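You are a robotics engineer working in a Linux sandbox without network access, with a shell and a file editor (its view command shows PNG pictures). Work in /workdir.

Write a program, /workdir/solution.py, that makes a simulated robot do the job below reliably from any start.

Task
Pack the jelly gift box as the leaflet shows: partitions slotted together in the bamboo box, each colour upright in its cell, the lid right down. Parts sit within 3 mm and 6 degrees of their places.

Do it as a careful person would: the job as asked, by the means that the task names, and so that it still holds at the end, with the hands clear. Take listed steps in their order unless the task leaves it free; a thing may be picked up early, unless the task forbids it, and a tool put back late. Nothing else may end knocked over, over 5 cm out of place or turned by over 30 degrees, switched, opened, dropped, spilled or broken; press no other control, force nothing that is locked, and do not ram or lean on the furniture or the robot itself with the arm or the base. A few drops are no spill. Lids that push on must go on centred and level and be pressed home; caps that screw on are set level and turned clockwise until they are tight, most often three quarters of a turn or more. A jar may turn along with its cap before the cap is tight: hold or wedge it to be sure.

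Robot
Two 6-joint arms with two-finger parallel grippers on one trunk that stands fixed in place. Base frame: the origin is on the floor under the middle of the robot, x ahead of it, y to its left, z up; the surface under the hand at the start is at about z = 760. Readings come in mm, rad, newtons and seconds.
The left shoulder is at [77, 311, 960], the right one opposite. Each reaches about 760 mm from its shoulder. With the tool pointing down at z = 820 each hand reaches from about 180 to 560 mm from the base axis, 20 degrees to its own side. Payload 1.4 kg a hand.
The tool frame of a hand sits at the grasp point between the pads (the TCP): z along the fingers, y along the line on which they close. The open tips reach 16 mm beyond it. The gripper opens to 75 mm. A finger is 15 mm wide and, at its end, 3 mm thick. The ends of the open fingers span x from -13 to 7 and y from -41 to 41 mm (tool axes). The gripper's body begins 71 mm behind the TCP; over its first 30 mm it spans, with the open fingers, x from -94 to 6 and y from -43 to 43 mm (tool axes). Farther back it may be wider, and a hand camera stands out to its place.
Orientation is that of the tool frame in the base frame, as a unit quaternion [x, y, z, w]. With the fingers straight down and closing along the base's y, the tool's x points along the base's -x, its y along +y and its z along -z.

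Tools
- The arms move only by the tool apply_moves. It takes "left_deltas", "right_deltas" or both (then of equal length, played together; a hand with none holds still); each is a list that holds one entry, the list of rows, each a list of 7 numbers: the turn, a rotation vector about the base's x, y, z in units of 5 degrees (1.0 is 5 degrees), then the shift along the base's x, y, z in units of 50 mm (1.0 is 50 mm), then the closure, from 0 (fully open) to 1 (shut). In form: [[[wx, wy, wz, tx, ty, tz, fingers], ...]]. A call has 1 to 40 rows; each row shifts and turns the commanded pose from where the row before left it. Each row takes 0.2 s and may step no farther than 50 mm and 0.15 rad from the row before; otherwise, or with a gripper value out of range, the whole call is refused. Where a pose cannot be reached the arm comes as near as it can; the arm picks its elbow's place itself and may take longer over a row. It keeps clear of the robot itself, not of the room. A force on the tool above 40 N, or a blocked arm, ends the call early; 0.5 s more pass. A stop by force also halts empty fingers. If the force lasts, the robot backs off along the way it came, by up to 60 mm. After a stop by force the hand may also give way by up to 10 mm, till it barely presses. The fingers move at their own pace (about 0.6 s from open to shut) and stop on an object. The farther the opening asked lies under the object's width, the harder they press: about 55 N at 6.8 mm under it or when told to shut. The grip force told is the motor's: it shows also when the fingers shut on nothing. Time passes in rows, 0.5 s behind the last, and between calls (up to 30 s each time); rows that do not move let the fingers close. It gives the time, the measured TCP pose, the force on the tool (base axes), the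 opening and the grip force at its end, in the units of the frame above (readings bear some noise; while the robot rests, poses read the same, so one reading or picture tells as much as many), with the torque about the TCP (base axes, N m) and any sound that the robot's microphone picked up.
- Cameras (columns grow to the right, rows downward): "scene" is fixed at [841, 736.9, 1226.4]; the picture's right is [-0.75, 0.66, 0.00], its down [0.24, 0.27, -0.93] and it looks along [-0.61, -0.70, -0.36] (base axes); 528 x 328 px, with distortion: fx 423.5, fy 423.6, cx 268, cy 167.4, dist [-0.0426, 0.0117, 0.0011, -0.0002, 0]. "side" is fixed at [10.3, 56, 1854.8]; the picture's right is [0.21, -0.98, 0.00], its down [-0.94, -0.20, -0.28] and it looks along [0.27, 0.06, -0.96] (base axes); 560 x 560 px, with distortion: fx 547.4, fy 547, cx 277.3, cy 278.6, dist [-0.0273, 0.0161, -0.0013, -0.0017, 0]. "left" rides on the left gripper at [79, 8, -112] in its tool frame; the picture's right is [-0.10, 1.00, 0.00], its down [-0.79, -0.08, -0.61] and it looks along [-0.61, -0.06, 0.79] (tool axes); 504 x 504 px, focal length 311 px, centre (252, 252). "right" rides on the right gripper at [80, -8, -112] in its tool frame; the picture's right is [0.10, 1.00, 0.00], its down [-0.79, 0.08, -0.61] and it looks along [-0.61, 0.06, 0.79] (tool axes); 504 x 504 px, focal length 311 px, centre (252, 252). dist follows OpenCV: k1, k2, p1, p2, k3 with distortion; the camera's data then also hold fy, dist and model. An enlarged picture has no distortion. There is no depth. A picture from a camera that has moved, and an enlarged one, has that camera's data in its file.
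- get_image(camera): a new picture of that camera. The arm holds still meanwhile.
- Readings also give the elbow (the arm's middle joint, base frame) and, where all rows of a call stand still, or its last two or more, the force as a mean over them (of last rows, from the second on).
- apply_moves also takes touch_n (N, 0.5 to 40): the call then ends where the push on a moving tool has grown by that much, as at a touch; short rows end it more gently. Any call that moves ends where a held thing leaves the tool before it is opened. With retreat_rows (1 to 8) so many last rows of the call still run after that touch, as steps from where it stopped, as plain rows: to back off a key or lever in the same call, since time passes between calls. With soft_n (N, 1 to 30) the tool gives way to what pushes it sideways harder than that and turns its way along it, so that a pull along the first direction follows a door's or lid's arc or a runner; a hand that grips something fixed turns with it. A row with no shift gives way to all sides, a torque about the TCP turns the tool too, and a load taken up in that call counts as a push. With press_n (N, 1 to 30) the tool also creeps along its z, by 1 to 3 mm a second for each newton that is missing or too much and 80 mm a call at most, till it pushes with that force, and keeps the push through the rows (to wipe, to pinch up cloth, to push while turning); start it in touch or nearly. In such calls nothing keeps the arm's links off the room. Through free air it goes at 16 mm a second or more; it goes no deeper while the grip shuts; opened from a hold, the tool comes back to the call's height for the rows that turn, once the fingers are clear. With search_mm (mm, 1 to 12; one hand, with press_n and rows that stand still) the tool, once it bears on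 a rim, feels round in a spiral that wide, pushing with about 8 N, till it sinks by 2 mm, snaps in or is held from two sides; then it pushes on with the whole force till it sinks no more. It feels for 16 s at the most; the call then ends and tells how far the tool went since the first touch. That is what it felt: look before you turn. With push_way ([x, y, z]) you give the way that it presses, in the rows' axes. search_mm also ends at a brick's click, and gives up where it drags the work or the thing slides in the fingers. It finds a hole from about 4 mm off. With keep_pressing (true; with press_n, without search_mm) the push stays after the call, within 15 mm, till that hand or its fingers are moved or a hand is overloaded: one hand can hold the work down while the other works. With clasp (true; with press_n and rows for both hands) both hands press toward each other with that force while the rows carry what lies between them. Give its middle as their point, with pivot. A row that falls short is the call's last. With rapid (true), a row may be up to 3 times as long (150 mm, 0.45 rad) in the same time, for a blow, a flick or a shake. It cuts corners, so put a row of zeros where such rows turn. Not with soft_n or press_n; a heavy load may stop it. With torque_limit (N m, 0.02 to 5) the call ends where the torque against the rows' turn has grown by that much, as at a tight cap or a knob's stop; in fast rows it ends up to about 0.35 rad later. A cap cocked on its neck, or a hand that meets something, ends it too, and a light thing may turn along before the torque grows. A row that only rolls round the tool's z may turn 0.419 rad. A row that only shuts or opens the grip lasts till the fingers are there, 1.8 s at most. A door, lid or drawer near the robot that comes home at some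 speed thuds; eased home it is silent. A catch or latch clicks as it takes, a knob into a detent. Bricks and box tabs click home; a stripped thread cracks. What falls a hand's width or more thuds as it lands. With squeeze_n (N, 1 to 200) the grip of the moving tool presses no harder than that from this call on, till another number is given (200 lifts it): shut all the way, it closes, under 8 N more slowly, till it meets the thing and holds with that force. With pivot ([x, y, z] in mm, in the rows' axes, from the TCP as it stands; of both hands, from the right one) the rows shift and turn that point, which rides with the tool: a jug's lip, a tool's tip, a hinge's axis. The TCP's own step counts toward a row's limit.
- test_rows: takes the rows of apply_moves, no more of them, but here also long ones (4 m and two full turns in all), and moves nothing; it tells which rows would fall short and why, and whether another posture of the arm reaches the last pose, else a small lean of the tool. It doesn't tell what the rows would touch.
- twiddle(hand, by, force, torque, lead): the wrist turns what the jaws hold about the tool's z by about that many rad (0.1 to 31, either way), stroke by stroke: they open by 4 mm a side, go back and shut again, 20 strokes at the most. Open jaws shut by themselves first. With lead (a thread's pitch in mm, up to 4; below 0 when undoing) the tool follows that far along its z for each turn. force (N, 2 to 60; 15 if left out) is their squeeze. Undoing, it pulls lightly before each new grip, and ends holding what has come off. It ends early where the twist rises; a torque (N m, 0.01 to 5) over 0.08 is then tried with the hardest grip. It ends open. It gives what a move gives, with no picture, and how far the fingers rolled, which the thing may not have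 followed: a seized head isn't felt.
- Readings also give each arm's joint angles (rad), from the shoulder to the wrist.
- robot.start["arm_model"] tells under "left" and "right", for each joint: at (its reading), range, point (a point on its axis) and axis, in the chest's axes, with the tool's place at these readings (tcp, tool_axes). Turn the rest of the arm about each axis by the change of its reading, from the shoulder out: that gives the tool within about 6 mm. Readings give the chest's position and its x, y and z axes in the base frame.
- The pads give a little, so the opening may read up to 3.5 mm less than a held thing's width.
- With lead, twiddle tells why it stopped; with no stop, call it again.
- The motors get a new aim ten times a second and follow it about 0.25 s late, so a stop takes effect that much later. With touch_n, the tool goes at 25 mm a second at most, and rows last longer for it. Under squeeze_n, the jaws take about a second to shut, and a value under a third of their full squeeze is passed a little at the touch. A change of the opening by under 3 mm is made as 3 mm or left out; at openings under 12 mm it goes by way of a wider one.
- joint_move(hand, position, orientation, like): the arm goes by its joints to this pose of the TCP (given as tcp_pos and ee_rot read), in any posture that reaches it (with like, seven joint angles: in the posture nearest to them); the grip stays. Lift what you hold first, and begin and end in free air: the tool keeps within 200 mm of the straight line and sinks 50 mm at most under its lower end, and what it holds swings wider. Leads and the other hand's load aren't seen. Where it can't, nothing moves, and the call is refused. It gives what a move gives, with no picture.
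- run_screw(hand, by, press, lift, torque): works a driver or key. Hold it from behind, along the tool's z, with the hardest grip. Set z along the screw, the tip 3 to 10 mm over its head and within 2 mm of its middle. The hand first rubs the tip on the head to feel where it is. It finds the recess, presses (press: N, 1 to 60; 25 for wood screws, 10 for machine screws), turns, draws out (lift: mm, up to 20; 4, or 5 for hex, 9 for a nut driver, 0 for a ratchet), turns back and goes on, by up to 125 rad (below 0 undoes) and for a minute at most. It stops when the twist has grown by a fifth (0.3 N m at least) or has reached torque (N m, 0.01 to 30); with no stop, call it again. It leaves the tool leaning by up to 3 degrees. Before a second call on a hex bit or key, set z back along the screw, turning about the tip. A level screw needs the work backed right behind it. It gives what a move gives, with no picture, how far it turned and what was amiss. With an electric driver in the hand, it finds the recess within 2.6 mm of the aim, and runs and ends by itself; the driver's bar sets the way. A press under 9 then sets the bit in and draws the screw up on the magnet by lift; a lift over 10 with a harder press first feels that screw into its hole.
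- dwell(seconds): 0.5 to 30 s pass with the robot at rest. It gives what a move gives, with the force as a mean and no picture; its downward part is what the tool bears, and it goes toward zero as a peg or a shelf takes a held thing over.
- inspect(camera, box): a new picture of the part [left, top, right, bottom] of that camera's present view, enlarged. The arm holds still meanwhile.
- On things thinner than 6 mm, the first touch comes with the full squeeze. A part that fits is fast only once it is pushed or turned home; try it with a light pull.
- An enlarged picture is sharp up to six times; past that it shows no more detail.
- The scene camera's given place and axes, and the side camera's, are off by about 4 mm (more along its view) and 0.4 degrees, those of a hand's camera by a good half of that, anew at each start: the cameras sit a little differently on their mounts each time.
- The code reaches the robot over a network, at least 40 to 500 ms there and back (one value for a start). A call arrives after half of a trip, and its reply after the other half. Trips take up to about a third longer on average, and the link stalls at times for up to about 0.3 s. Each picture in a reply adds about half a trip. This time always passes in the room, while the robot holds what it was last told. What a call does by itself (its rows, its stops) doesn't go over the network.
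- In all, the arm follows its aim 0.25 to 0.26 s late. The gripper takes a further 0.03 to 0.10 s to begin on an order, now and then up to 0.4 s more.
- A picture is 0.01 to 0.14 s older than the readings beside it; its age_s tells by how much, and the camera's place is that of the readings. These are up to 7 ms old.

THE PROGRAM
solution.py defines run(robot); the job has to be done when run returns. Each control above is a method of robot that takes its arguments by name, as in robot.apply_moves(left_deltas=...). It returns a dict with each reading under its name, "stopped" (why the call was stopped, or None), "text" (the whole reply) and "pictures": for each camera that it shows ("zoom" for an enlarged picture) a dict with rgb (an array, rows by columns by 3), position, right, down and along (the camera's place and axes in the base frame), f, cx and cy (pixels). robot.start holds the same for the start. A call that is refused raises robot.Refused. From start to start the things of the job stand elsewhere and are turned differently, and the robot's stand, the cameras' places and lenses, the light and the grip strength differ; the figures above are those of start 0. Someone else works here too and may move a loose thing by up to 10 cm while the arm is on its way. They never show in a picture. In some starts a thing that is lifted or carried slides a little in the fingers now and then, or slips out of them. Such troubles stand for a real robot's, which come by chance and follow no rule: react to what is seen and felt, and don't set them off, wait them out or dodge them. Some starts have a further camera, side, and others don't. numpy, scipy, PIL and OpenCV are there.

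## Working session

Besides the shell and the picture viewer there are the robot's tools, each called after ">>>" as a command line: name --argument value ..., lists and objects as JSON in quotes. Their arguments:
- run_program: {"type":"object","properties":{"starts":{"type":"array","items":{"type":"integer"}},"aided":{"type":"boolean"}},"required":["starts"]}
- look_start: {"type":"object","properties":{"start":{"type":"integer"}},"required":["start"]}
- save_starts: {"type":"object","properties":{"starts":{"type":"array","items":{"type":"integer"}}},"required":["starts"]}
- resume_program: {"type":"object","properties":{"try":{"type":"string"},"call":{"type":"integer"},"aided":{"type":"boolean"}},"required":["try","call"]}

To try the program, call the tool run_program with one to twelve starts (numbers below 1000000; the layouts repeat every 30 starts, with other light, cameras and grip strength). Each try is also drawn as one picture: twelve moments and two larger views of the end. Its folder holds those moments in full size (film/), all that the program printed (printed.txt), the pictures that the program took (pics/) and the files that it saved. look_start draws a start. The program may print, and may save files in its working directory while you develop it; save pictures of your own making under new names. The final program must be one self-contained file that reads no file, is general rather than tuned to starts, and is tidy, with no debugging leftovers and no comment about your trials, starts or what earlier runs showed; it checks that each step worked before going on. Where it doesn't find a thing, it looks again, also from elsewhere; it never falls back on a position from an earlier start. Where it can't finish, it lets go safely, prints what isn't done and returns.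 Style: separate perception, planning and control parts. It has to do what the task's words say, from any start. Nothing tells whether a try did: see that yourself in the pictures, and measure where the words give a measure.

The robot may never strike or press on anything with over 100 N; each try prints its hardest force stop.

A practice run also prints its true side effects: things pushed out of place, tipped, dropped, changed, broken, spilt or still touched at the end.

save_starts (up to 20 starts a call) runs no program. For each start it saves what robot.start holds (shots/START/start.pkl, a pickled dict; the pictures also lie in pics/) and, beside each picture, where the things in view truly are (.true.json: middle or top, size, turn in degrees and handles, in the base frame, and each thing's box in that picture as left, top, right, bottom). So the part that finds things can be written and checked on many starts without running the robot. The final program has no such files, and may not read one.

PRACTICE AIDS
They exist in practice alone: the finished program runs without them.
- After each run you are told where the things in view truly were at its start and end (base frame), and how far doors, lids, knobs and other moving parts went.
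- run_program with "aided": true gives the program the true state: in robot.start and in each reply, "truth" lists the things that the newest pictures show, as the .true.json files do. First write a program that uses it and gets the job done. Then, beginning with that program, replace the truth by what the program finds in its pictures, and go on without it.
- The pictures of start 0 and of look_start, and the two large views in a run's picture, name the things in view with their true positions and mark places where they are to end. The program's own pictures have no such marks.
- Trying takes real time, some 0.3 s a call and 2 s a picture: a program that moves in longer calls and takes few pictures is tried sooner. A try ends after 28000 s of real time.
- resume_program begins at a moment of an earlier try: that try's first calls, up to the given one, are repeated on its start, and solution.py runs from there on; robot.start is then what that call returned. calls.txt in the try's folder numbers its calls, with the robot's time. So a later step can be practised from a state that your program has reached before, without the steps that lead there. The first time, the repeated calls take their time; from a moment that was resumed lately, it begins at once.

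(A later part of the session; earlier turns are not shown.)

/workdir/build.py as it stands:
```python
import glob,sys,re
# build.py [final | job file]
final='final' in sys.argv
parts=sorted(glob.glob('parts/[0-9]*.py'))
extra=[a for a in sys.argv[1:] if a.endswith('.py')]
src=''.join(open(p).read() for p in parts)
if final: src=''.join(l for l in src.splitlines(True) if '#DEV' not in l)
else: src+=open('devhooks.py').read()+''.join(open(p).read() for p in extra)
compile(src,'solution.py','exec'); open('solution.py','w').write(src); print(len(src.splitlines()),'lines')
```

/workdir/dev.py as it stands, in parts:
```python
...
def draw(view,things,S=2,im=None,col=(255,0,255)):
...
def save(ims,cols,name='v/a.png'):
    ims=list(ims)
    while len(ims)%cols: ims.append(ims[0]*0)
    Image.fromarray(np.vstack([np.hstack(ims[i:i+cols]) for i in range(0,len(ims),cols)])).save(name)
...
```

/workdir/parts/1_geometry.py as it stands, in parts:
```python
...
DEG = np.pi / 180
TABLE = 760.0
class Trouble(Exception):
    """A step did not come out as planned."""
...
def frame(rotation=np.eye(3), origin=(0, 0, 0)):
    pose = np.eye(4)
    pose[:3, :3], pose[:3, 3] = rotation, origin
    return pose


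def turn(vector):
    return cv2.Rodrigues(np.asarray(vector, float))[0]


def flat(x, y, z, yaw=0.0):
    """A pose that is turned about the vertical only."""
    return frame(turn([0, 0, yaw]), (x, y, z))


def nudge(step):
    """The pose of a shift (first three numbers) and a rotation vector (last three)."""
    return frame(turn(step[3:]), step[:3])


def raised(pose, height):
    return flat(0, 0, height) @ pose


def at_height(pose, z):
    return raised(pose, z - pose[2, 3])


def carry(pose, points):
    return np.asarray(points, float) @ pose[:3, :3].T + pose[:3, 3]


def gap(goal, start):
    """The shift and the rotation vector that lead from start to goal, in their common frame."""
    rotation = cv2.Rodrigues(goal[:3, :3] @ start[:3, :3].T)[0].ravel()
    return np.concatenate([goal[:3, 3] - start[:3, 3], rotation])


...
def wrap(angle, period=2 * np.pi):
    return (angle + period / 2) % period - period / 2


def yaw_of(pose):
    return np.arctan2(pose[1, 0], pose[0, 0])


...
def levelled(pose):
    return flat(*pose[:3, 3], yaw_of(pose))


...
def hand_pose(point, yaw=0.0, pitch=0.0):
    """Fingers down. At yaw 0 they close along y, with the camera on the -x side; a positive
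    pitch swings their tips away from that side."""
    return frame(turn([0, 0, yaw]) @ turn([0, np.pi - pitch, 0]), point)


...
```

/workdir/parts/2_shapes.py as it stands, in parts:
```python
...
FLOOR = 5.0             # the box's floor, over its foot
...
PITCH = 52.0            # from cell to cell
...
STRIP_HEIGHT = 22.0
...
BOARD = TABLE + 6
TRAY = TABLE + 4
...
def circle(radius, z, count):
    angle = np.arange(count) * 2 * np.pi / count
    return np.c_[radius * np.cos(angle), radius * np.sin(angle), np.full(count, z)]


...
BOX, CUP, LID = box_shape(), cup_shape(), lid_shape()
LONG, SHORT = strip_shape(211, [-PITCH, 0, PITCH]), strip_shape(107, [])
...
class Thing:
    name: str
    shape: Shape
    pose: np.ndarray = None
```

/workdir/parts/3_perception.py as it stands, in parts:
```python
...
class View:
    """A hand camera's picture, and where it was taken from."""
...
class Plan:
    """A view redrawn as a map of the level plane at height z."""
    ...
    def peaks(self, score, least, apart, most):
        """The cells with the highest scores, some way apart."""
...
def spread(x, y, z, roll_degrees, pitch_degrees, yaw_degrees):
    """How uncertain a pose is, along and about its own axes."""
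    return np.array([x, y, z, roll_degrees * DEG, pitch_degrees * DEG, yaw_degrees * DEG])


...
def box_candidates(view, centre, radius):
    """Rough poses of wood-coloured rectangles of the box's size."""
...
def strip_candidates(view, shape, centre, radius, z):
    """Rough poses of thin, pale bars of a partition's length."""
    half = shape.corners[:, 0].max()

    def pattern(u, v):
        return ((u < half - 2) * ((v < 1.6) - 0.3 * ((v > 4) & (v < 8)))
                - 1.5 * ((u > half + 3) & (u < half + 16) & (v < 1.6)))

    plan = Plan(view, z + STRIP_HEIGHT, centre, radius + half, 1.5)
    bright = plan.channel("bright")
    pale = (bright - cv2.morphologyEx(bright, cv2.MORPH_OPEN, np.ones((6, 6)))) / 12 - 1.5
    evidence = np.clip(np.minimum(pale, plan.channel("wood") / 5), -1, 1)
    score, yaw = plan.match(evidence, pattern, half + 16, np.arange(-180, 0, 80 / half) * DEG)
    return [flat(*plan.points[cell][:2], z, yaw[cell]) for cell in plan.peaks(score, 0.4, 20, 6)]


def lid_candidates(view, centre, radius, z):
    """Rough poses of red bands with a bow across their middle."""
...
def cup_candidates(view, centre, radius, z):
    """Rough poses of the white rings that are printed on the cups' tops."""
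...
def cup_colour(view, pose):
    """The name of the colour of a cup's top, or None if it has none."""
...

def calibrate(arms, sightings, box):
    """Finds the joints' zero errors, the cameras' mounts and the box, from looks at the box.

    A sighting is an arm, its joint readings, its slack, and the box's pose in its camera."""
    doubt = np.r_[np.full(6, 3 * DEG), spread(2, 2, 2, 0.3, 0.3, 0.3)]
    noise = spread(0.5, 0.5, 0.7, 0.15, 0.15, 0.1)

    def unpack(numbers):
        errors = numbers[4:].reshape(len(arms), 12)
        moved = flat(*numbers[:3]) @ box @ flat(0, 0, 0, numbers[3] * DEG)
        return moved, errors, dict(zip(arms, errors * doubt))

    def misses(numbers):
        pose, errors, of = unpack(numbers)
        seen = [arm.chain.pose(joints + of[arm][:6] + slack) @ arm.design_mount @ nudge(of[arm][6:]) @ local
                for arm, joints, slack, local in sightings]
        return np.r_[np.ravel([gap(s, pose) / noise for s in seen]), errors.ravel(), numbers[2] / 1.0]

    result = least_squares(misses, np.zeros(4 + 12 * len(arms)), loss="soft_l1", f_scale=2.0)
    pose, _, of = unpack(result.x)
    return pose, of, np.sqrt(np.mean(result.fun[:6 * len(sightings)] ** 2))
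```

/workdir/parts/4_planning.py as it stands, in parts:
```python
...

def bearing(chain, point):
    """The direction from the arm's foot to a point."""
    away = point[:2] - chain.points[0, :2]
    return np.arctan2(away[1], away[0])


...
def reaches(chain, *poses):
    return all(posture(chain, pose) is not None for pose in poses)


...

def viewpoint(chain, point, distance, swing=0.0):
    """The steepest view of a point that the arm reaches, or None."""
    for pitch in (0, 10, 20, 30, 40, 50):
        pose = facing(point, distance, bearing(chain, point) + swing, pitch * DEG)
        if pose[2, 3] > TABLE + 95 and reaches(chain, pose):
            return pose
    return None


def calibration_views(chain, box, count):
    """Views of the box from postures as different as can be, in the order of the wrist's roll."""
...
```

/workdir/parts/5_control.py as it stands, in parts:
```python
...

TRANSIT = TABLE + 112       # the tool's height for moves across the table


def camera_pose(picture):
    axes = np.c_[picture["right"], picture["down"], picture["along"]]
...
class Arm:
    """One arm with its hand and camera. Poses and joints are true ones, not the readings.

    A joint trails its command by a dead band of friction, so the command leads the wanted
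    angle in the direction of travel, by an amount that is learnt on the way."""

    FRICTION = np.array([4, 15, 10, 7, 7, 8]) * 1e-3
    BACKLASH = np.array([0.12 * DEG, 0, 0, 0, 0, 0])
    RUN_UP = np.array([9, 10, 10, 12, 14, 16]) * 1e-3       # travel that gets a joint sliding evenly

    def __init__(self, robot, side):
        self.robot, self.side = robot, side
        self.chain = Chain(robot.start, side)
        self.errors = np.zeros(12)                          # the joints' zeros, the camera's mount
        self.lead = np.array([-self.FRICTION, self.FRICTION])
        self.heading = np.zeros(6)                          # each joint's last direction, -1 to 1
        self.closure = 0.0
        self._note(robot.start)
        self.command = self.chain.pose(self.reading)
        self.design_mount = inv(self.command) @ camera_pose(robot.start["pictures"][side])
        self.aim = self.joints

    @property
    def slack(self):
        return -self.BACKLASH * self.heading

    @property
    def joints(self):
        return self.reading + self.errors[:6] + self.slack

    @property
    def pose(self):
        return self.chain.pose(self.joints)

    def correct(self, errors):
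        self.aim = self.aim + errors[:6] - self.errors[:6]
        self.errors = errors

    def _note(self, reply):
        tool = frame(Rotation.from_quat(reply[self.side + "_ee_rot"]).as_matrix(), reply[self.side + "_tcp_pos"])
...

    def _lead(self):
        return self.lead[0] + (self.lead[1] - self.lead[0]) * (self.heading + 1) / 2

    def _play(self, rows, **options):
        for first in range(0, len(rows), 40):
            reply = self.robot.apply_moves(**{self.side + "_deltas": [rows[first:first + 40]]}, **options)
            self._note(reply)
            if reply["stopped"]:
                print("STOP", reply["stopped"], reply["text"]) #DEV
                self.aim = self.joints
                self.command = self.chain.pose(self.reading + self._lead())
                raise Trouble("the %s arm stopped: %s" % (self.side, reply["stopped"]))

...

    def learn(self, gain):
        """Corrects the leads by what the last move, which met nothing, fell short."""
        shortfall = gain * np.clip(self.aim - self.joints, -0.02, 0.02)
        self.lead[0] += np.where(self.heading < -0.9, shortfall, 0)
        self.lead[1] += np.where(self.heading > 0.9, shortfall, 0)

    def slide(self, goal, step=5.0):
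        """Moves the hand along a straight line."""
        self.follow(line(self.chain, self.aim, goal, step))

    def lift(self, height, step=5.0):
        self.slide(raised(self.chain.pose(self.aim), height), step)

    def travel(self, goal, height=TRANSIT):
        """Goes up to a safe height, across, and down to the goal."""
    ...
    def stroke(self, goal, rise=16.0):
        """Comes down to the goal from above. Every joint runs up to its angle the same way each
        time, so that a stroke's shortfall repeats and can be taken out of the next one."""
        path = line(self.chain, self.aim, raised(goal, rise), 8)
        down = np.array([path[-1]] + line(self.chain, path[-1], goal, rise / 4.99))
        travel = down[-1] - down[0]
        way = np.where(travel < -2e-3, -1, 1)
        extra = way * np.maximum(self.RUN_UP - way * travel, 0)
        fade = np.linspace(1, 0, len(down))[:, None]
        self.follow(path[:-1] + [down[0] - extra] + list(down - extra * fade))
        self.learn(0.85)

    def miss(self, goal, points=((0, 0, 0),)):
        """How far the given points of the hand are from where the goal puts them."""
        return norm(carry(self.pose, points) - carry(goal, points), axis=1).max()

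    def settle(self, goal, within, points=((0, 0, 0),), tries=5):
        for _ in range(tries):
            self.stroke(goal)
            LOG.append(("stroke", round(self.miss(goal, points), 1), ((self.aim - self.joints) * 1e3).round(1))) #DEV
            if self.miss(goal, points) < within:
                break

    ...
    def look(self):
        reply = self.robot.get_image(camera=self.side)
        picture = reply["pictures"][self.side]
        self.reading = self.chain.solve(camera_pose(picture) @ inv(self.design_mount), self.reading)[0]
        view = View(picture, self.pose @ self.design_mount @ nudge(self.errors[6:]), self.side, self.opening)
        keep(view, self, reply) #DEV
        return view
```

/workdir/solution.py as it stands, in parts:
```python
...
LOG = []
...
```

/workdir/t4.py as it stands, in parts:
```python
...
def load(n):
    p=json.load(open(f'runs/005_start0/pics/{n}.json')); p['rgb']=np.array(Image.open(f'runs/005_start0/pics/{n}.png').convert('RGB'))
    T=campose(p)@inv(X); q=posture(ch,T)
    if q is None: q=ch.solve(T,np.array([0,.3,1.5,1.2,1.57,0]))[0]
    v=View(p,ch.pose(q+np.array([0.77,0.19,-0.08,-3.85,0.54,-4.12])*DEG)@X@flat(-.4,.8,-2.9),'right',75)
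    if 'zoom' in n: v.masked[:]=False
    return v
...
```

View /workdir/v/a.png

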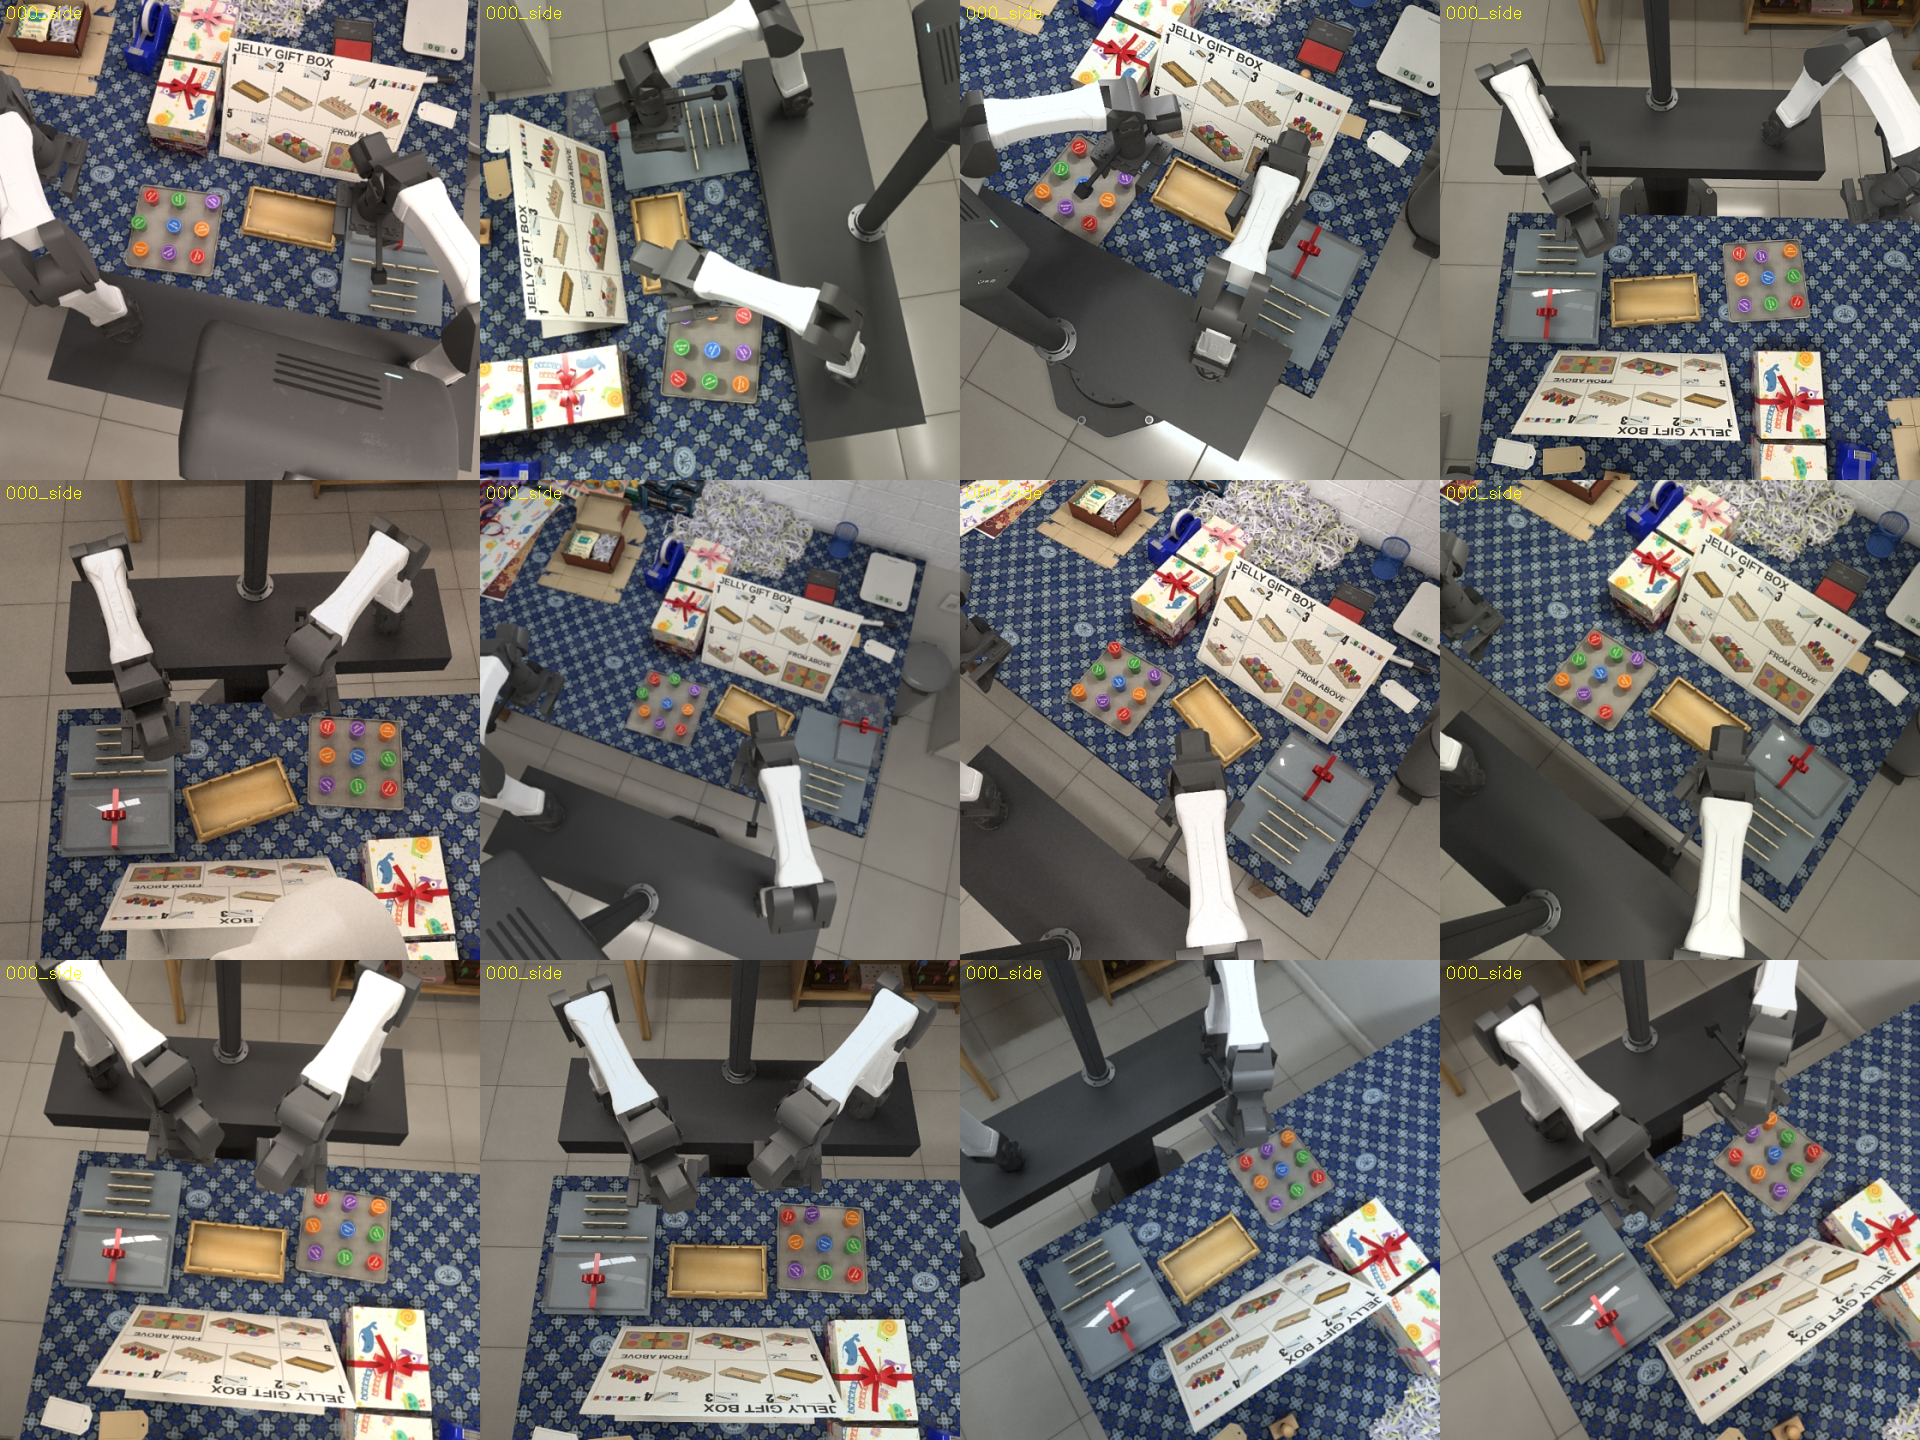

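```bash
cd /workdir && python - <<'E'
import re
def sub(f,a,b,n=1):
    s=open(f).read(); assert s.count(a)>=1,(f,a); open(f,'w').write(s.replace(a,b) if n==0 else s.replace(a,b,n))
# shapes
sub('parts/2_shapes.py','''    name: str
    shape: Shape
    pose: np.ndarray = None
''','''    name: str
    shape: Shape
    pose: np.ndarray = None     # where it was last seen
    seat: np.ndarray = None     # where it belongs, in the box's frame
    colour: str = None

    def covers(self, point, margin):
        """Whether a point lies over this thing's footprint."""
        return (np.abs(carry(inv(self.pose), point)[:2]) < self.shape.corners[:, :2].max(0) + margin).all()


def packing_list():
    """The leaflet's steps. Seen from above, the box's x runs along its rows from left to right."""
    rows = {PITCH / 2: ("purple", "orange", "green", "red"), -PITCH / 2: ("red", "green", "orange", "purple")}
    parts = [Thing("long partition", LONG, seat=flat(0, 0, FLOOR))]
    parts += [Thing("short partition", SHORT, seat=flat(x, 0, FLOOR, np.pi / 2)) for x in (-PITCH, 0, PITCH)]
    parts += [Thing(row[i] + " cup", CUP, seat=flat((i - 1.5) * PITCH, y, FLOOR), colour=row[i])
              for i in (3, 2, 1, 0) for y, row in rows.items()]
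    return parts + [Thing("lid", LID, seat=flat(0, 0, FLOOR))]
''')
# perception
sub('parts/3_perception.py','''    plan = Plan(view, z + STRIP_HEIGHT, centre, radius + half, 1.5)''','''    plan = Plan(view, z + STRIP_HEIGHT, centre, radius + half, 1.5)''')
sub('parts/3_perception.py','''np.arange(-180, 0, 80 / half) * DEG)
    return [flat(*plan.points[cell][:2], z, yaw[cell]) for cell in plan.peaks(score, 0.4, 20, 6)]''','''np.arange(-180, 0, 110 / half) * DEG)
    return [flat(*plan.points[cell][:2], z, yaw[cell]) for cell in plan.peaks(score, 0.4, 20, 24)]''')
sub('parts/3_perception.py','''def calibrate(arms''','''def refit(view, shape, guess, doubt, others=(), reach=8.0):
    """The pose of a thing that is close to the guess, or None if the picture does not bear it out."""
    fit = (fit_strip if shape in (LONG, SHORT) else fit_pose)(view, shape, guess, doubt, others, reach)
    note(view, shape, fit, guess) #DEV
    return fit.pose if fit.support > 0.65 and fit.count > (40 if shape is BOX else 11) else None


def spot(view, thing, centre, radius, z, others):
    """The poses of all things of that kind which stand upright at about the height z."""
    if thing.shape is CUP:
        guesses, doubt, reach = cup_candidates(view, centre, radius, z), spread(4, 4, 3, 0.5, 0.5, 0.1), 3
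    elif thing.shape is LID:
        guesses, doubt, reach = lid_candidates(view, centre, radius, z), spread(5, 5, 3, 2, 2, 3), 12
    else:
        guesses, doubt, reach = strip_candidates(view, thing.shape, centre, radius, z), spread(3, 3, 2, 0.3, 0.3, 2), 6
    found = []
    for guess in guesses:
        if not any(other.covers(guess[:3, 3], 8) for other in found + list(others)):
            pose = refit(view, thing.shape, guess, doubt, (), reach)
            if pose is not None and (thing.colour is None or cup_colour(view, pose) == thing.colour):
                found.append(Thing(thing.name, thing.shape, pose))
    return [other.pose for other in found]


def spot_box(view, centre, others=()):
    """The box's pose, when it may be anywhere in the picture, or None."""
    for guess in box_candidates(view, centre, 200):
        pose = refit(view, BOX, guess, spread(20, 20, 20, 5, 5, 5), others, reach=40)
        if pose is not None:
            return pose
    return None


def calibrate(arms''')
# control
sub('parts/5_control.py','''        self.lead = np.array([-self.FRICTION, self.FRICTION])
''','')
sub('parts/5_control.py','''    def _lead(self):
        return self.lead[0] + (self.lead[1] - self.lead[0]) * (self.heading + 1) / 2

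''','')
sub('parts/5_control.py','self._lead()','self.FRICTION * self.heading',0)
sub('parts/5_control.py','''    def learn(self, gain):
        """Corrects the leads by what the last move, which met nothing, fell short."""
        shortfall = gain * np.clip(self.aim - self.joints, -0.02, 0.02)
        self.lead[0] += np.where(self.heading < -0.9, shortfall, 0)
        self.lead[1] += np.where(self.heading > 0.9, shortfall, 0)
''','''    @property
    def lag(self):
        """The shift and the turn by which the hand falls short of its aim."""
        return gap(self.chain.pose(self.aim), self.pose)

    def learn(self, gain):
        """Adds a share of what the last move, which met nothing, fell short to all later ones."""
        step = -gain * self.lag
        self.command = frame(turn(step[3:]) @ self.command[:3, :3], self.command[:3, 3] + step[:3])
''')
sub('parts/5_control.py','self.learn(0.85)','self.learn(0.6)')
sub('parts/5_control.py','''        """How far the given points of the hand are from where the goal puts them."""
        return norm(carry(self.pose, points) - carry(goal, points), axis=1).max()''','''        """How far the given points of the hand are from where the goal puts them; height counts less."""
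        return norm((carry(self.pose, points) - carry(goal, points)) * [1, 1, 0.3], axis=1).max()''')
sub('parts/5_control.py','''            LOG.append(("stroke", round(self.miss(goal, points), 1), ((self.aim - self.joints) * 1e3).round(1))) #DEV
''','''            log("stroke %.1f" % self.miss(goal, points), self.lag * [1, 1, 1, 1e3, 1e3, 1e3]) #DEV
''')
sub('parts/5_control.py','angle in the direction of travel, by an amount that is learnt on the way."""','angle in the direction of travel."""')
E
cat >> parts/4_planning.py <<'E'


@dataclass
class Handling:
    """How a kind of part is held and carried."""
    opening: float          # of the fingers, on the way down to it
    release: float          # of the fingers, in the box
    squeeze: float
    widths: tuple           # the openings that show that it is held
    carry_height: float     # of its foot
    grips: list             # poses of the hand in the part's frame, the best first


def grip_at(point, yaw, pitch_degrees, depth):
    """The hand's pose that puts a spot on the pads, so far beyond the TCP, at the point."""
    return hand_pose(point, yaw, pitch_degrees * DEG) @ flat(2, 0, -depth)


STRIP_HANDLING = Handling(24, 20, 200, (1.2, 4.5), TABLE + 82,
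                          [grip_at((x, 0, 17), 0, pitch, 10) for pitch in (8, 14, 20, 26) for x in (-20, -32)])
HANDLING = {
    LONG: STRIP_HANDLING,
    SHORT: STRIP_HANDLING,
    CUP: Handling(56, 47, 12, (27, 38), TABLE + 58,
                  [grip_at((0, 0, 36), 0, pitch, 7) for pitch in (15, 20, 25, 30, 35, 40)]),
    LID: Handling(70, 70, 25, (14, 52), TABLE + 60,
                  [grip_at((0, 0, 58), yaw, pitch, 9) for yaw in (np.pi / 2, 0) for pitch in range(0, 36, 5)]),
}
BOX_GRIPS = [grip_at((106, -25, 22), np.pi / 2, pitch, 10) for pitch in range(0, 41, 10)]


def turnings(chain, shape, pose):
    """The poses in which a thing looks the same, those that suit the arm first."""
    if shape is CUP:
        ahead = bearing(chain, pose[:3, 3]) - yaw_of(pose)
        return [pose @ flat(0, 0, 0, ahead + swing * DEG) for swing in (0, 20, -20, 40, -40, 60, -60)]
    return [pose, pose @ flat(0, 0, 0, np.pi)]


def suited(chain, shape, pose, grip):
    """The turning of a pose at which the arm can hold a part by that grip and lift it, or None."""
    def twist(option):
        return abs(wrap(yaw_of(option @ grip) + np.pi - bearing(chain, option[:3, 3])))

    for option in sorted(turnings(chain, shape, pose), key=twist):
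        lifted = at_height(option, HANDLING[shape].carry_height) @ grip
        if reaches(chain, option @ grip, at_height(lifted, max(lifted[2, 3], TRANSIT))):
            return option
    return None


def plan_transfer(arms, shape, places, seat):
    """Chooses the arm, one of the places where such a part stands, and the grip that also suits its seat."""
    for arm in arms:
        for grip in HANDLING[shape].grips:
            if suited(arm.chain, shape, seat, grip) is not None:
                for place in places:
                    start = suited(arm.chain, shape, place, grip)
                    if start is not None:
                        return arm, start, grip
    raise Trouble("no grip reaches both the part and its seat")


def entry(shape, along, far, near):
    """A partition's pose over its seat: shifted along itself, its ends' feet at these heights."""
    length = 2 * shape.corners[:, 0].max()
    return nudge([along, 0, (far + near) / 2, 0, np.arcsin((near - far) / length), 0])


def offset(thing, seat):
    """How far a thing's farthest corner is from where its seat puts it, sideways and in height."""
    corners = thing.shape.corners
    period = 1e-6 if thing.shape is CUP else np.pi
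    local = inv(seat) @ thing.pose
    local = local @ flat(0, 0, 0, wrap(yaw_of(local), period) - yaw_of(local))
    errors = carry(local, corners) - corners
    return norm(errors[:, :2], axis=1).max(), np.abs(errors[:, 2]).max()
E
python - <<'E'
s=open('/workdir/parts/5_control.py').read()
s=s.replace('''TRANSIT = TABLE + 112       # the tool's height for moves across the table


''','')
open('/workdir/parts/5_control.py','w').write(s)
s=open('/workdir/parts/4_planning.py').read()
s=s.replace('''def bearing(''','''TRANSIT = TABLE + 112       # the tool's height for moves across the table


def bearing(''',1)
open('/workdir/parts/4_planning.py','w').write(s)
E
cat > parts/6_job.py <<'E'


# ======================================================================================
# The job
# ======================================================================================

# Where the parts are looked for first, from the box's first place.
STORES = {LONG: (-90, -270), SHORT: (-130, -270), LID: (30, -270), CUP: (-75, 260)}
RESTS = {LONG: BOARD, SHORT: BOARD, LID: BOARD, CUP: TRAY}
ATTEMPTS = 6


class Job:
    def __init__(self, robot):
        self.left, self.right = Arm(robot, "left"), Arm(robot, "right")
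        self.arm = None             # the arm at work; the other one is parked
        self.box = Thing("box", BOX)
        self.home = None            # where the box stood at first
        self.todo, self.packed = packing_list(), []
        self.load = None            # the part in the hand
        self.held = None            # its pose in the hand

    # ---- Arms ----

    def park(self, arm):
        side = 1 if arm is self.left else -1
        arm.travel(hand_pose((270, 400 * side, TABLE + 190), -0.2 * side, 10 * DEG))

    def use(self, arm):
        if arm is not self.arm:
            self.park(self.left if arm is self.right else self.right)
            self.arm = arm

    def look_at(self, point, distance, swing=0.0, pitch=0):
        pose = viewpoint(self.arm.chain, np.r_[point[:2], TABLE + 20], distance, swing, pitch)
        if pose is None:
            return None
        self.arm.travel(pose)
        return self.arm.look()

    # ---- The box ----

    def contents(self):
        return [Thing(part.name, part.shape, self.box.pose @ part.seat) for part in self.packed]

    def like_box(self, pose):
        """Of the two poses in which the box looks the same, the one nearer to the last."""
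        turned = self.box.pose is not None and abs(wrap(yaw_of(pose) - yaw_of(self.box.pose))) > np.pi / 2
        return pose @ flat(0, 0, 0, np.pi * turned)

    def find_box(self):
        last = [] if self.box.pose is None else [self.box.pose[:2, 3]]
        for point in last + [(460, -40), (520, 40), (400, -120), (400, 60), (540, -140), (300, 0)]:
            view = self.look_at(point, 330)
            pose = view and spot_box(view, point)
            if pose is not None:
                self.box.pose = at_height(levelled(self.like_box(pose)), TABLE)
                return
        raise Trouble("the box was not found")

    def track_box(self, view, others=()):
        """Brings the box's pose up to date from a view of it."""
        guess, others = at_height(levelled(self.box.pose), TABLE), self.contents() + list(others)
        pose = refit(view, BOX, guess, spread(4, 4, 2, 0.4, 0.4, 2), others, reach=16)
        if pose is None:
            raise Trouble("the box is not where it was")
        self.box.pose = pose

    def sight_box(self, arm):
        self.use(arm)
        sightings = []
        for pose in calibration_views(arm.chain, self.box.pose, 6):
            arm.travel(pose)
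            view = arm.look()
            seen = spot_box(view, self.box.pose[:2, 3])
            if seen is not None:
                sightings.append((arm, arm.reading, arm.slack, inv(view.pose) @ self.like_box(seen)))
        return sightings

    def calibrate(self):
        """Looks at the box from many postures, to learn where hands and cameras truly are."""
        for _ in range(3):
            self.use(self.right)
            self.find_box()
            right, left = self.sight_box(self.right), self.sight_box(self.left)
            if min(len(left), len(right)) >= 4:
                pose, errors, scatter = calibrate([self.left, self.right], left + right, self.box.pose)
                log("calibrated", len(right), len(left), show(pose), "%.2f" % scatter) #DEV
                if scatter < 2.5:
                    self.box.pose = pose
                    for arm in errors:
                        arm.correct(errors[arm])
                    return
        raise Trouble("the looks at the box do not agree")

    # ---- Taking a part ----

    def arms_for(self, part):
        return [self.left, self.right] if part.shape is CUP else [self.right, self.left]

    def search(self, part):
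        """The places where such a part stands."""
        self.use(self.arms_for(part)[0])
        store = self.home + STORES[part.shape]
        for point in [store] + [store + 100 * p[:2] for p in circle(1, 0, 4)]:
            view = self.look_at(point, 300)
            places = view and spot(view, part, point, 150, RESTS[part.shape], [self.box])
            if places:
                return sorted(places, key=lambda place: norm(place[:2, 3] - self.box.pose[:2, 3]))
        raise Trouble("the %s was not found" % part.name)

    def pick(self, part, places):
        handling = HANDLING[part.shape]
        arm, start, grip = plan_transfer(self.arms_for(part), part.shape, places, self.box.pose @ part.seat)
        self.use(arm)
        arm.grip(self.box.covers(start[:3, 3], 0) and handling.release or handling.opening)
        arm.travel(raised(start @ grip, 45))
        arm.learn(0.6)
        tilt = 1.5 if part.shape is LID else 0.3
        part.pose = refit(arm.look(), part.shape, start, spread(3, 3, 2, tilt, tilt, 0.1 if part.shape is CUP else 1), (), 12)
        if part.pose is None:
            raise Trouble("the %s is not where it was" % part.name)
        arm.settle(raised(part.pose @ grip, 6), 1.5, tries=3)
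        arm.slide(part.pose @ grip, 2)
        log("at grip", arm.lag[:3]) #DEV
        arm.grip(0, handling.squeeze)
        log("gripped", arm.opening, arm.lag[:3]) #DEV
        self.load, self.held = part, inv(grip)
        self.held[[0, 2], 3] = (inv(arm.pose) @ part.pose)[[0, 2], 3]
        self.check_hold()
        arm.lift(30, 4)
        self.check_hold()
        self.track_load(arm.look())

    def check_hold(self):
        least, most = HANDLING[self.load.shape].widths
        if not least < self.arm.opening < most:
            part, self.load = self.load, None
            raise Trouble("the %s is not in the hand" % part.name)

    def track_load(self, view):
        """Brings the pose of the part in the hand up to date."""
        doubt = {CUP: spread(2, 2, 2, 1, 2, 0.1), LID: spread(2, 2, 2, 2, 1, 2)}.get(self.load.shape, spread(1.5, 1.5, 1, 0.5, 0.5, 0.7))
        pose = refit(view, self.load.shape, self.arm.pose @ self.held, doubt, (), 8)
        if pose is None:
            raise Trouble("the %s is not seen in the hand" % self.load.name)
        self.load.pose, self.held = pose, inv(self.arm.pose) @ pose
        log("held", show(inv(self.held) @ flat(0, 0, 0, np.pi) @ nudge([0, 0, 0, np.pi, 0, 0]))) #DEV

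    # ---- Setting it in ----

    def line_up(self, hover, within):
        """Brings the load to a pose over its seat, by eye. Gives the seat's pose."""
        arm, part = self.arm, self.load
        seat = suited(arm.chain, part.shape, self.box.pose @ part.seat, inv(self.held))
        if seat is None:
            raise Trouble("the seat of the %s is out of reach" % part.name)
        seat = inv(self.box.pose) @ seat
        above = at_height(self.box.pose @ seat @ hover, HANDLING[part.shape].carry_height) @ inv(self.held)
        arm.travel(above, above[2, 3])
        arm.learn(0.6)
        half = part.shape.corners[:, 0].max()
        for attempt in range(5):
            self.check_hold()
            view = arm.look()
            self.track_load(view)
            self.track_box(view, [part])
            goal, ends = self.box.pose @ seat @ hover @ inv(self.held), carry(self.held, [(-half, 0, 0), (half, 0, 0)])
            log("line up %.1f" % arm.miss(goal, ends), show(inv(self.box.pose @ seat) @ part.pose)) #DEV
            if arm.miss(goal, ends) < within + 0.15 * attempt:
                return self.box.pose @ seat
            arm.settle(goal, within, ends, tries=4)
        raise Trouble("the %s does not come to rest over its seat" % part.name)

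    def lower(self, pose, step, allowed):
        """Slides the load to a pose, and checks that it was not held up on the way."""
        self.arm.slide(pose @ inv(self.held), step)
        log("lowered", self.arm.lag * [1, 1, 1, 1e3, 1e3, 1e3], self.arm.force) #DEV
        if -self.arm.lag[2] > allowed:
            raise Trouble("the %s is held up" % self.load.name)

    def slot_in(self):
        """One end goes into its groove first and feels for its back, then the other end follows."""
        shape = self.load.shape
        seat = self.line_up(entry(shape, -1.25, 27, 36), 0.9)
        self.lower(seat @ entry(shape, -1.25, 17.5, 26.5), 2, 3)
        self.lower(seat @ entry(shape, 2.5, 17.5, 26.5), 1, 4)
        self.lower(seat @ entry(shape, 2.5, 12, 12), 2, 5)
        self.lower(seat @ entry(shape, 2, -4, -4), 2, 8)

    def stand_in(self):
        seat = self.line_up(flat(0, 0, 6), 1.0)
        self.lower(raised(seat, -2), 1.5, 6)

    def cover(self):
        seat = self.line_up(flat(0, 0, 30), 1.0)
        self.lower(raised(seat, -6), 2, 12)

    def let_go(self):
        self.load.pose = self.arm.pose @ self.held
        self.arm.look() #DEV
        self.arm.grip(HANDLING[self.load.shape].release)
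        self.load = None
        self.arm.lift(35, 4)

    def seated(self, part):
        """Looks whether a part that was set in is in its seat."""
        seat = self.box.pose @ part.seat
        swing = 0 if part.shape is CUP else wrap(yaw_of(seat) + np.pi / 2 - bearing(self.arm.chain, seat[:3, 3]), np.pi)
        view = self.look_at(seat[:3, 3], 210, swing, 10)
        self.track_box(view, [Thing(part.name, part.shape, seat)] * (part.shape is not LID))
        seat = self.box.pose @ part.seat
        doubt = {CUP: spread(3, 3, 0.5, 1, 1, 0.1), LID: spread(1, 1, 3, 2, 2, 1)}.get(part.shape, spread(0.3, 0.3, 3, 1, 2, 0.2))
        part.pose = refit(view, part.shape, seat, doubt, (), 8)
        if part.pose is None:
            return False
        aside, high = offset(part, seat)
        log("seated %.1f %.1f" % (aside, high), show(inv(seat) @ part.pose)) #DEV
        return aside < 2.5 and high < 2

    def pack(self, part):
        for attempt in range(ATTEMPTS):
            try:
                log("=====", part.name, attempt) #DEV
                if self.load is None:
                    self.pick(part, self.search(part))
                {CUP: self.stand_in, LID: self.cover}.get(part.shape, self.slot_in)()
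                self.let_go()
                self.seated(part)
                return
            except Trouble as trouble:
                print("Trying again:", trouble)
                self.arm.lift(25, 4)
        raise Trouble("the %s could not be packed" % part.name)

    def run(self):
        self.calibrate()
        self.home = self.box.pose[:2, 3].copy()
        while self.todo:
            self.pack(self.todo[0])
            self.packed.append(self.todo.pop(0))
        self.park(self.arm)


def run(robot):
    job = Job(robot)
    try:
        job.run()
    except Trouble as trouble:
        print("Stopped:", trouble)
E
python - <<'E'
s=open('/workdir/parts/4_planning.py').read()
s=s.replace('''def viewpoint(chain, point, distance, swing=0.0):
    """The steepest view of a point that the arm reaches, or None."""
    for pitch in (0, 10, 20, 30, 40, 50):''','''def viewpoint(chain, point, distance, swing=0.0, least_pitch=0):
    """The steepest view of a point that the arm reaches, or None."""
    for pitch in range(least_pitch, 51, 10):''')
open('/workdir/parts/4_planning.py','w').write(s)
E
cat > devhooks.py <<'E'

import pickle, sys
np.set_printoptions(precision=1, suppress=True, linewidth=200)
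SHOTS = []
_LOG = open("log.txt", "w")
NAMES = {BOX: "BOX", CUP: "CUP", LID: "LID", LONG: "LONG", SHORT: "SHORT"}
TRUE = {BOX: "bamboo box", CUP: "jelly cup", LID: "clear lid", LONG: "long partition", SHORT: "short partition"}
def log(*a): print(*a, file=_LOG, flush=True)
_print = print
def print(*a, **k):
    _print(*a, **k)
    if not k: _print("PRINT", *a, file=_LOG, flush=True)
def keep(view, arm, reply):
    view.n = len(SHOTS)
    SHOTS.append(1)
    pic = reply["pictures"][arm.side]
    view.truth = reply.get("truth")
    pickle.dump(dict(pic=pic, pose=view.pose, side=arm.side, opening=arm.opening, tool=arm.pose, truth=reply.get("truth"),
                     time=reply.get("time_s"), errors=arm.errors), open("shot%03d.pkl" % view.n, "wb"))
def note(view, shape, fit, guess):
    pickle.dump((view.n, NAMES[shape], fit.pose, guess, fit.support, fit.count), open("fits.pkl", "ab"))
    c = carry(fit.pose, [0, 0, shape.corners[:, 2].max() / 2]); tr = ""
    T = [t for t in view.truth or [] if t["name"].endswith(TRUE[shape])]
    if T:
        t = min(T, key=lambda t: norm(c - t["centre"])); tr = "err %s yaw %s tilt %s" % (c - t["centre"], t["yaw"], t["tilt"])
    log("    #%d %s" % (view.n, NAMES[shape]), show(fit.pose), "%.2f %d" % (fit.support, fit.count), tr)
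def show(T): return np.r_[T[:3,3],np.degrees(gap(T,levelled(T))[3:5]),np.degrees(yaw_of(T))]
E
cat >> dev.py <<'E'
def note(*a): pass
def log(*a): print(*a)
def fits(run,start=None):
    f=open(rundir(run,start)+'/fits.pkl','rb'); out=[]
    while True:
        try: out.append(pickle.load(f))
        except EOFError: return out
def rundir(run,start=None): return glob.glob(f'/workdir/runs/{run:03d}_start{"*" if start is None else start}')[0]
def shot(run,n,start=None):
    d=pickle.load(open(rundir(run,start)+f'/shot{n:03d}.pkl','rb')); v=View(d['pic'],d['pose'],d['side'],d['opening']); v.d=d; v.n=n; return v
E
cat > sh.py <<'E'
# sh.py run[:start] cols scale shots...   draws shots with their fits
from dev import *
r=[int(x) for x in sys.argv[1].split(':')]+[None]; cols=int(sys.argv[2]); S=float(sys.argv[3]); F=fits(r[0],r[1]); ims=[]
for a in sys.argv[4:]:
    raw=a.endswith('r'); n=int(a.rstrip('r')); v=shot(r[0],n,r[1]); im=draw(v,[],S)
    if not raw:
        for f in F:
            if f[0]==n: draw(v,[(globals()[f[1]],f[2])],S,im,(0,255,0) if f[4]>.65 else (255,0,255))
    im=np.ascontiguousarray(im[:int(380*S)]); cv2.putText(im,str(n),(5,18),0,.6,(255,255,0),2); ims.append(im)
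save(ims,cols)
E
python build.py
```

```text
1199 lines
```

>>> run_program --starts '[9]' --aided true

```text
start 9: the program ran to its end; ended at 223 s after 108 calls; force stops 0; side effects: jb short1 is still touched; picture: runs/015_start9/film.png
truly, at the start (base frame, mm): bamboo box middle [451.0, -48.0, 773.0], turned -90.0 degrees; jelly cup middle [329.0, 269.0, 783.0], turned -93.0 degrees; jelly cup middle [320.0, 175.0, 783.0], turned 102.0 degrees; jelly cup middle [326.0, 118.0, 783.0], turned 166.0 degrees; jelly cup middle [395.0, 266.0, 783.0], turned 27.0 degrees; jelly cup middle [389.0, 132.0, 783.0], turned 107.0 degrees; jelly cup middle [462.0, 262.0, 783.0], turned 147.0 degrees; jelly cup middle [459.0, 195.0, 783.0], turned -173.0 degrees; jelly cup middle [455.0, 128.0, 783.0], turned -133.0 degrees; long partition middle [378.0, -320.0, 777.0], turned -90.0 degrees; short partition middle [276.0, -320.0, 777.0], turned -90.0 degrees; short partition middle [310.0, -320.0, 777.0], turned -90.0 degrees; short partition middle [344.0, -320.0, 777.0], turned -90.0 degrees; clear lid middle [483.0, -320.0, 799.0], turned -90.0 degrees; blue jelly cup middle [392.0, 199.0, 783.0], turned 67.0 degrees; jelly tray middle [392.0, 199.0, 766.0], turned -93.0 degrees
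truly, at the end (base frame, mm): bamboo box middle [452.0, -46.0, 773.0], turned -91.0 degrees; jelly cup middle [329.0, 269.0, 783.0], turned -93.0 degrees; jelly cup middle [320.0, 175.0, 783.0], turned 102.0 degrees; jelly cup middle [326.0, 118.0, 783.0], turned 166.0 degrees; jelly cup middle [395.0, 266.0, 783.0], turned 27.0 degrees; jelly cup middle [389.0, 132.0, 783.0], turned 107.0 degrees; jelly cup middle [462.0, 262.0, 783.0], turned 147.0 degrees; jelly cup middle [459.0, 195.0, 783.0], turned -173.0 degrees; jelly cup middle [455.0, 128.0, 783.0], turned -133.0 degrees; long partition middle [452.0, -46.0, 776.0], turned 89.0 degrees; short partition middle [276.0, -320.0, 777.0], turned -90.0 degrees; short partition middle [452.0, -43.0, 880.0], turned 0.0 degrees; short partition middle [452.0, 6.0, 776.0], turned 0.0 degrees; clear lid middle [461.0, -304.0, 799.0], turned -91.0 degrees; jelly box leaflet middle [675.0, -50.0, 893.0], turned -90.0 degrees; blue jelly cup middle [392.0, 199.0, 783.0], turned 67.0 degrees
Trying again: the short partition is not seen in the hand
Trying again: the short partition is not seen in the hand
Trying again: the short partition is not seen in the hand
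Trying again: the short partition is not seen in the hand
Trying again: the short partition is not seen in the hand
Trying again: the short partition is not seen in the hand
Stopped: the short partition could not be packed
```

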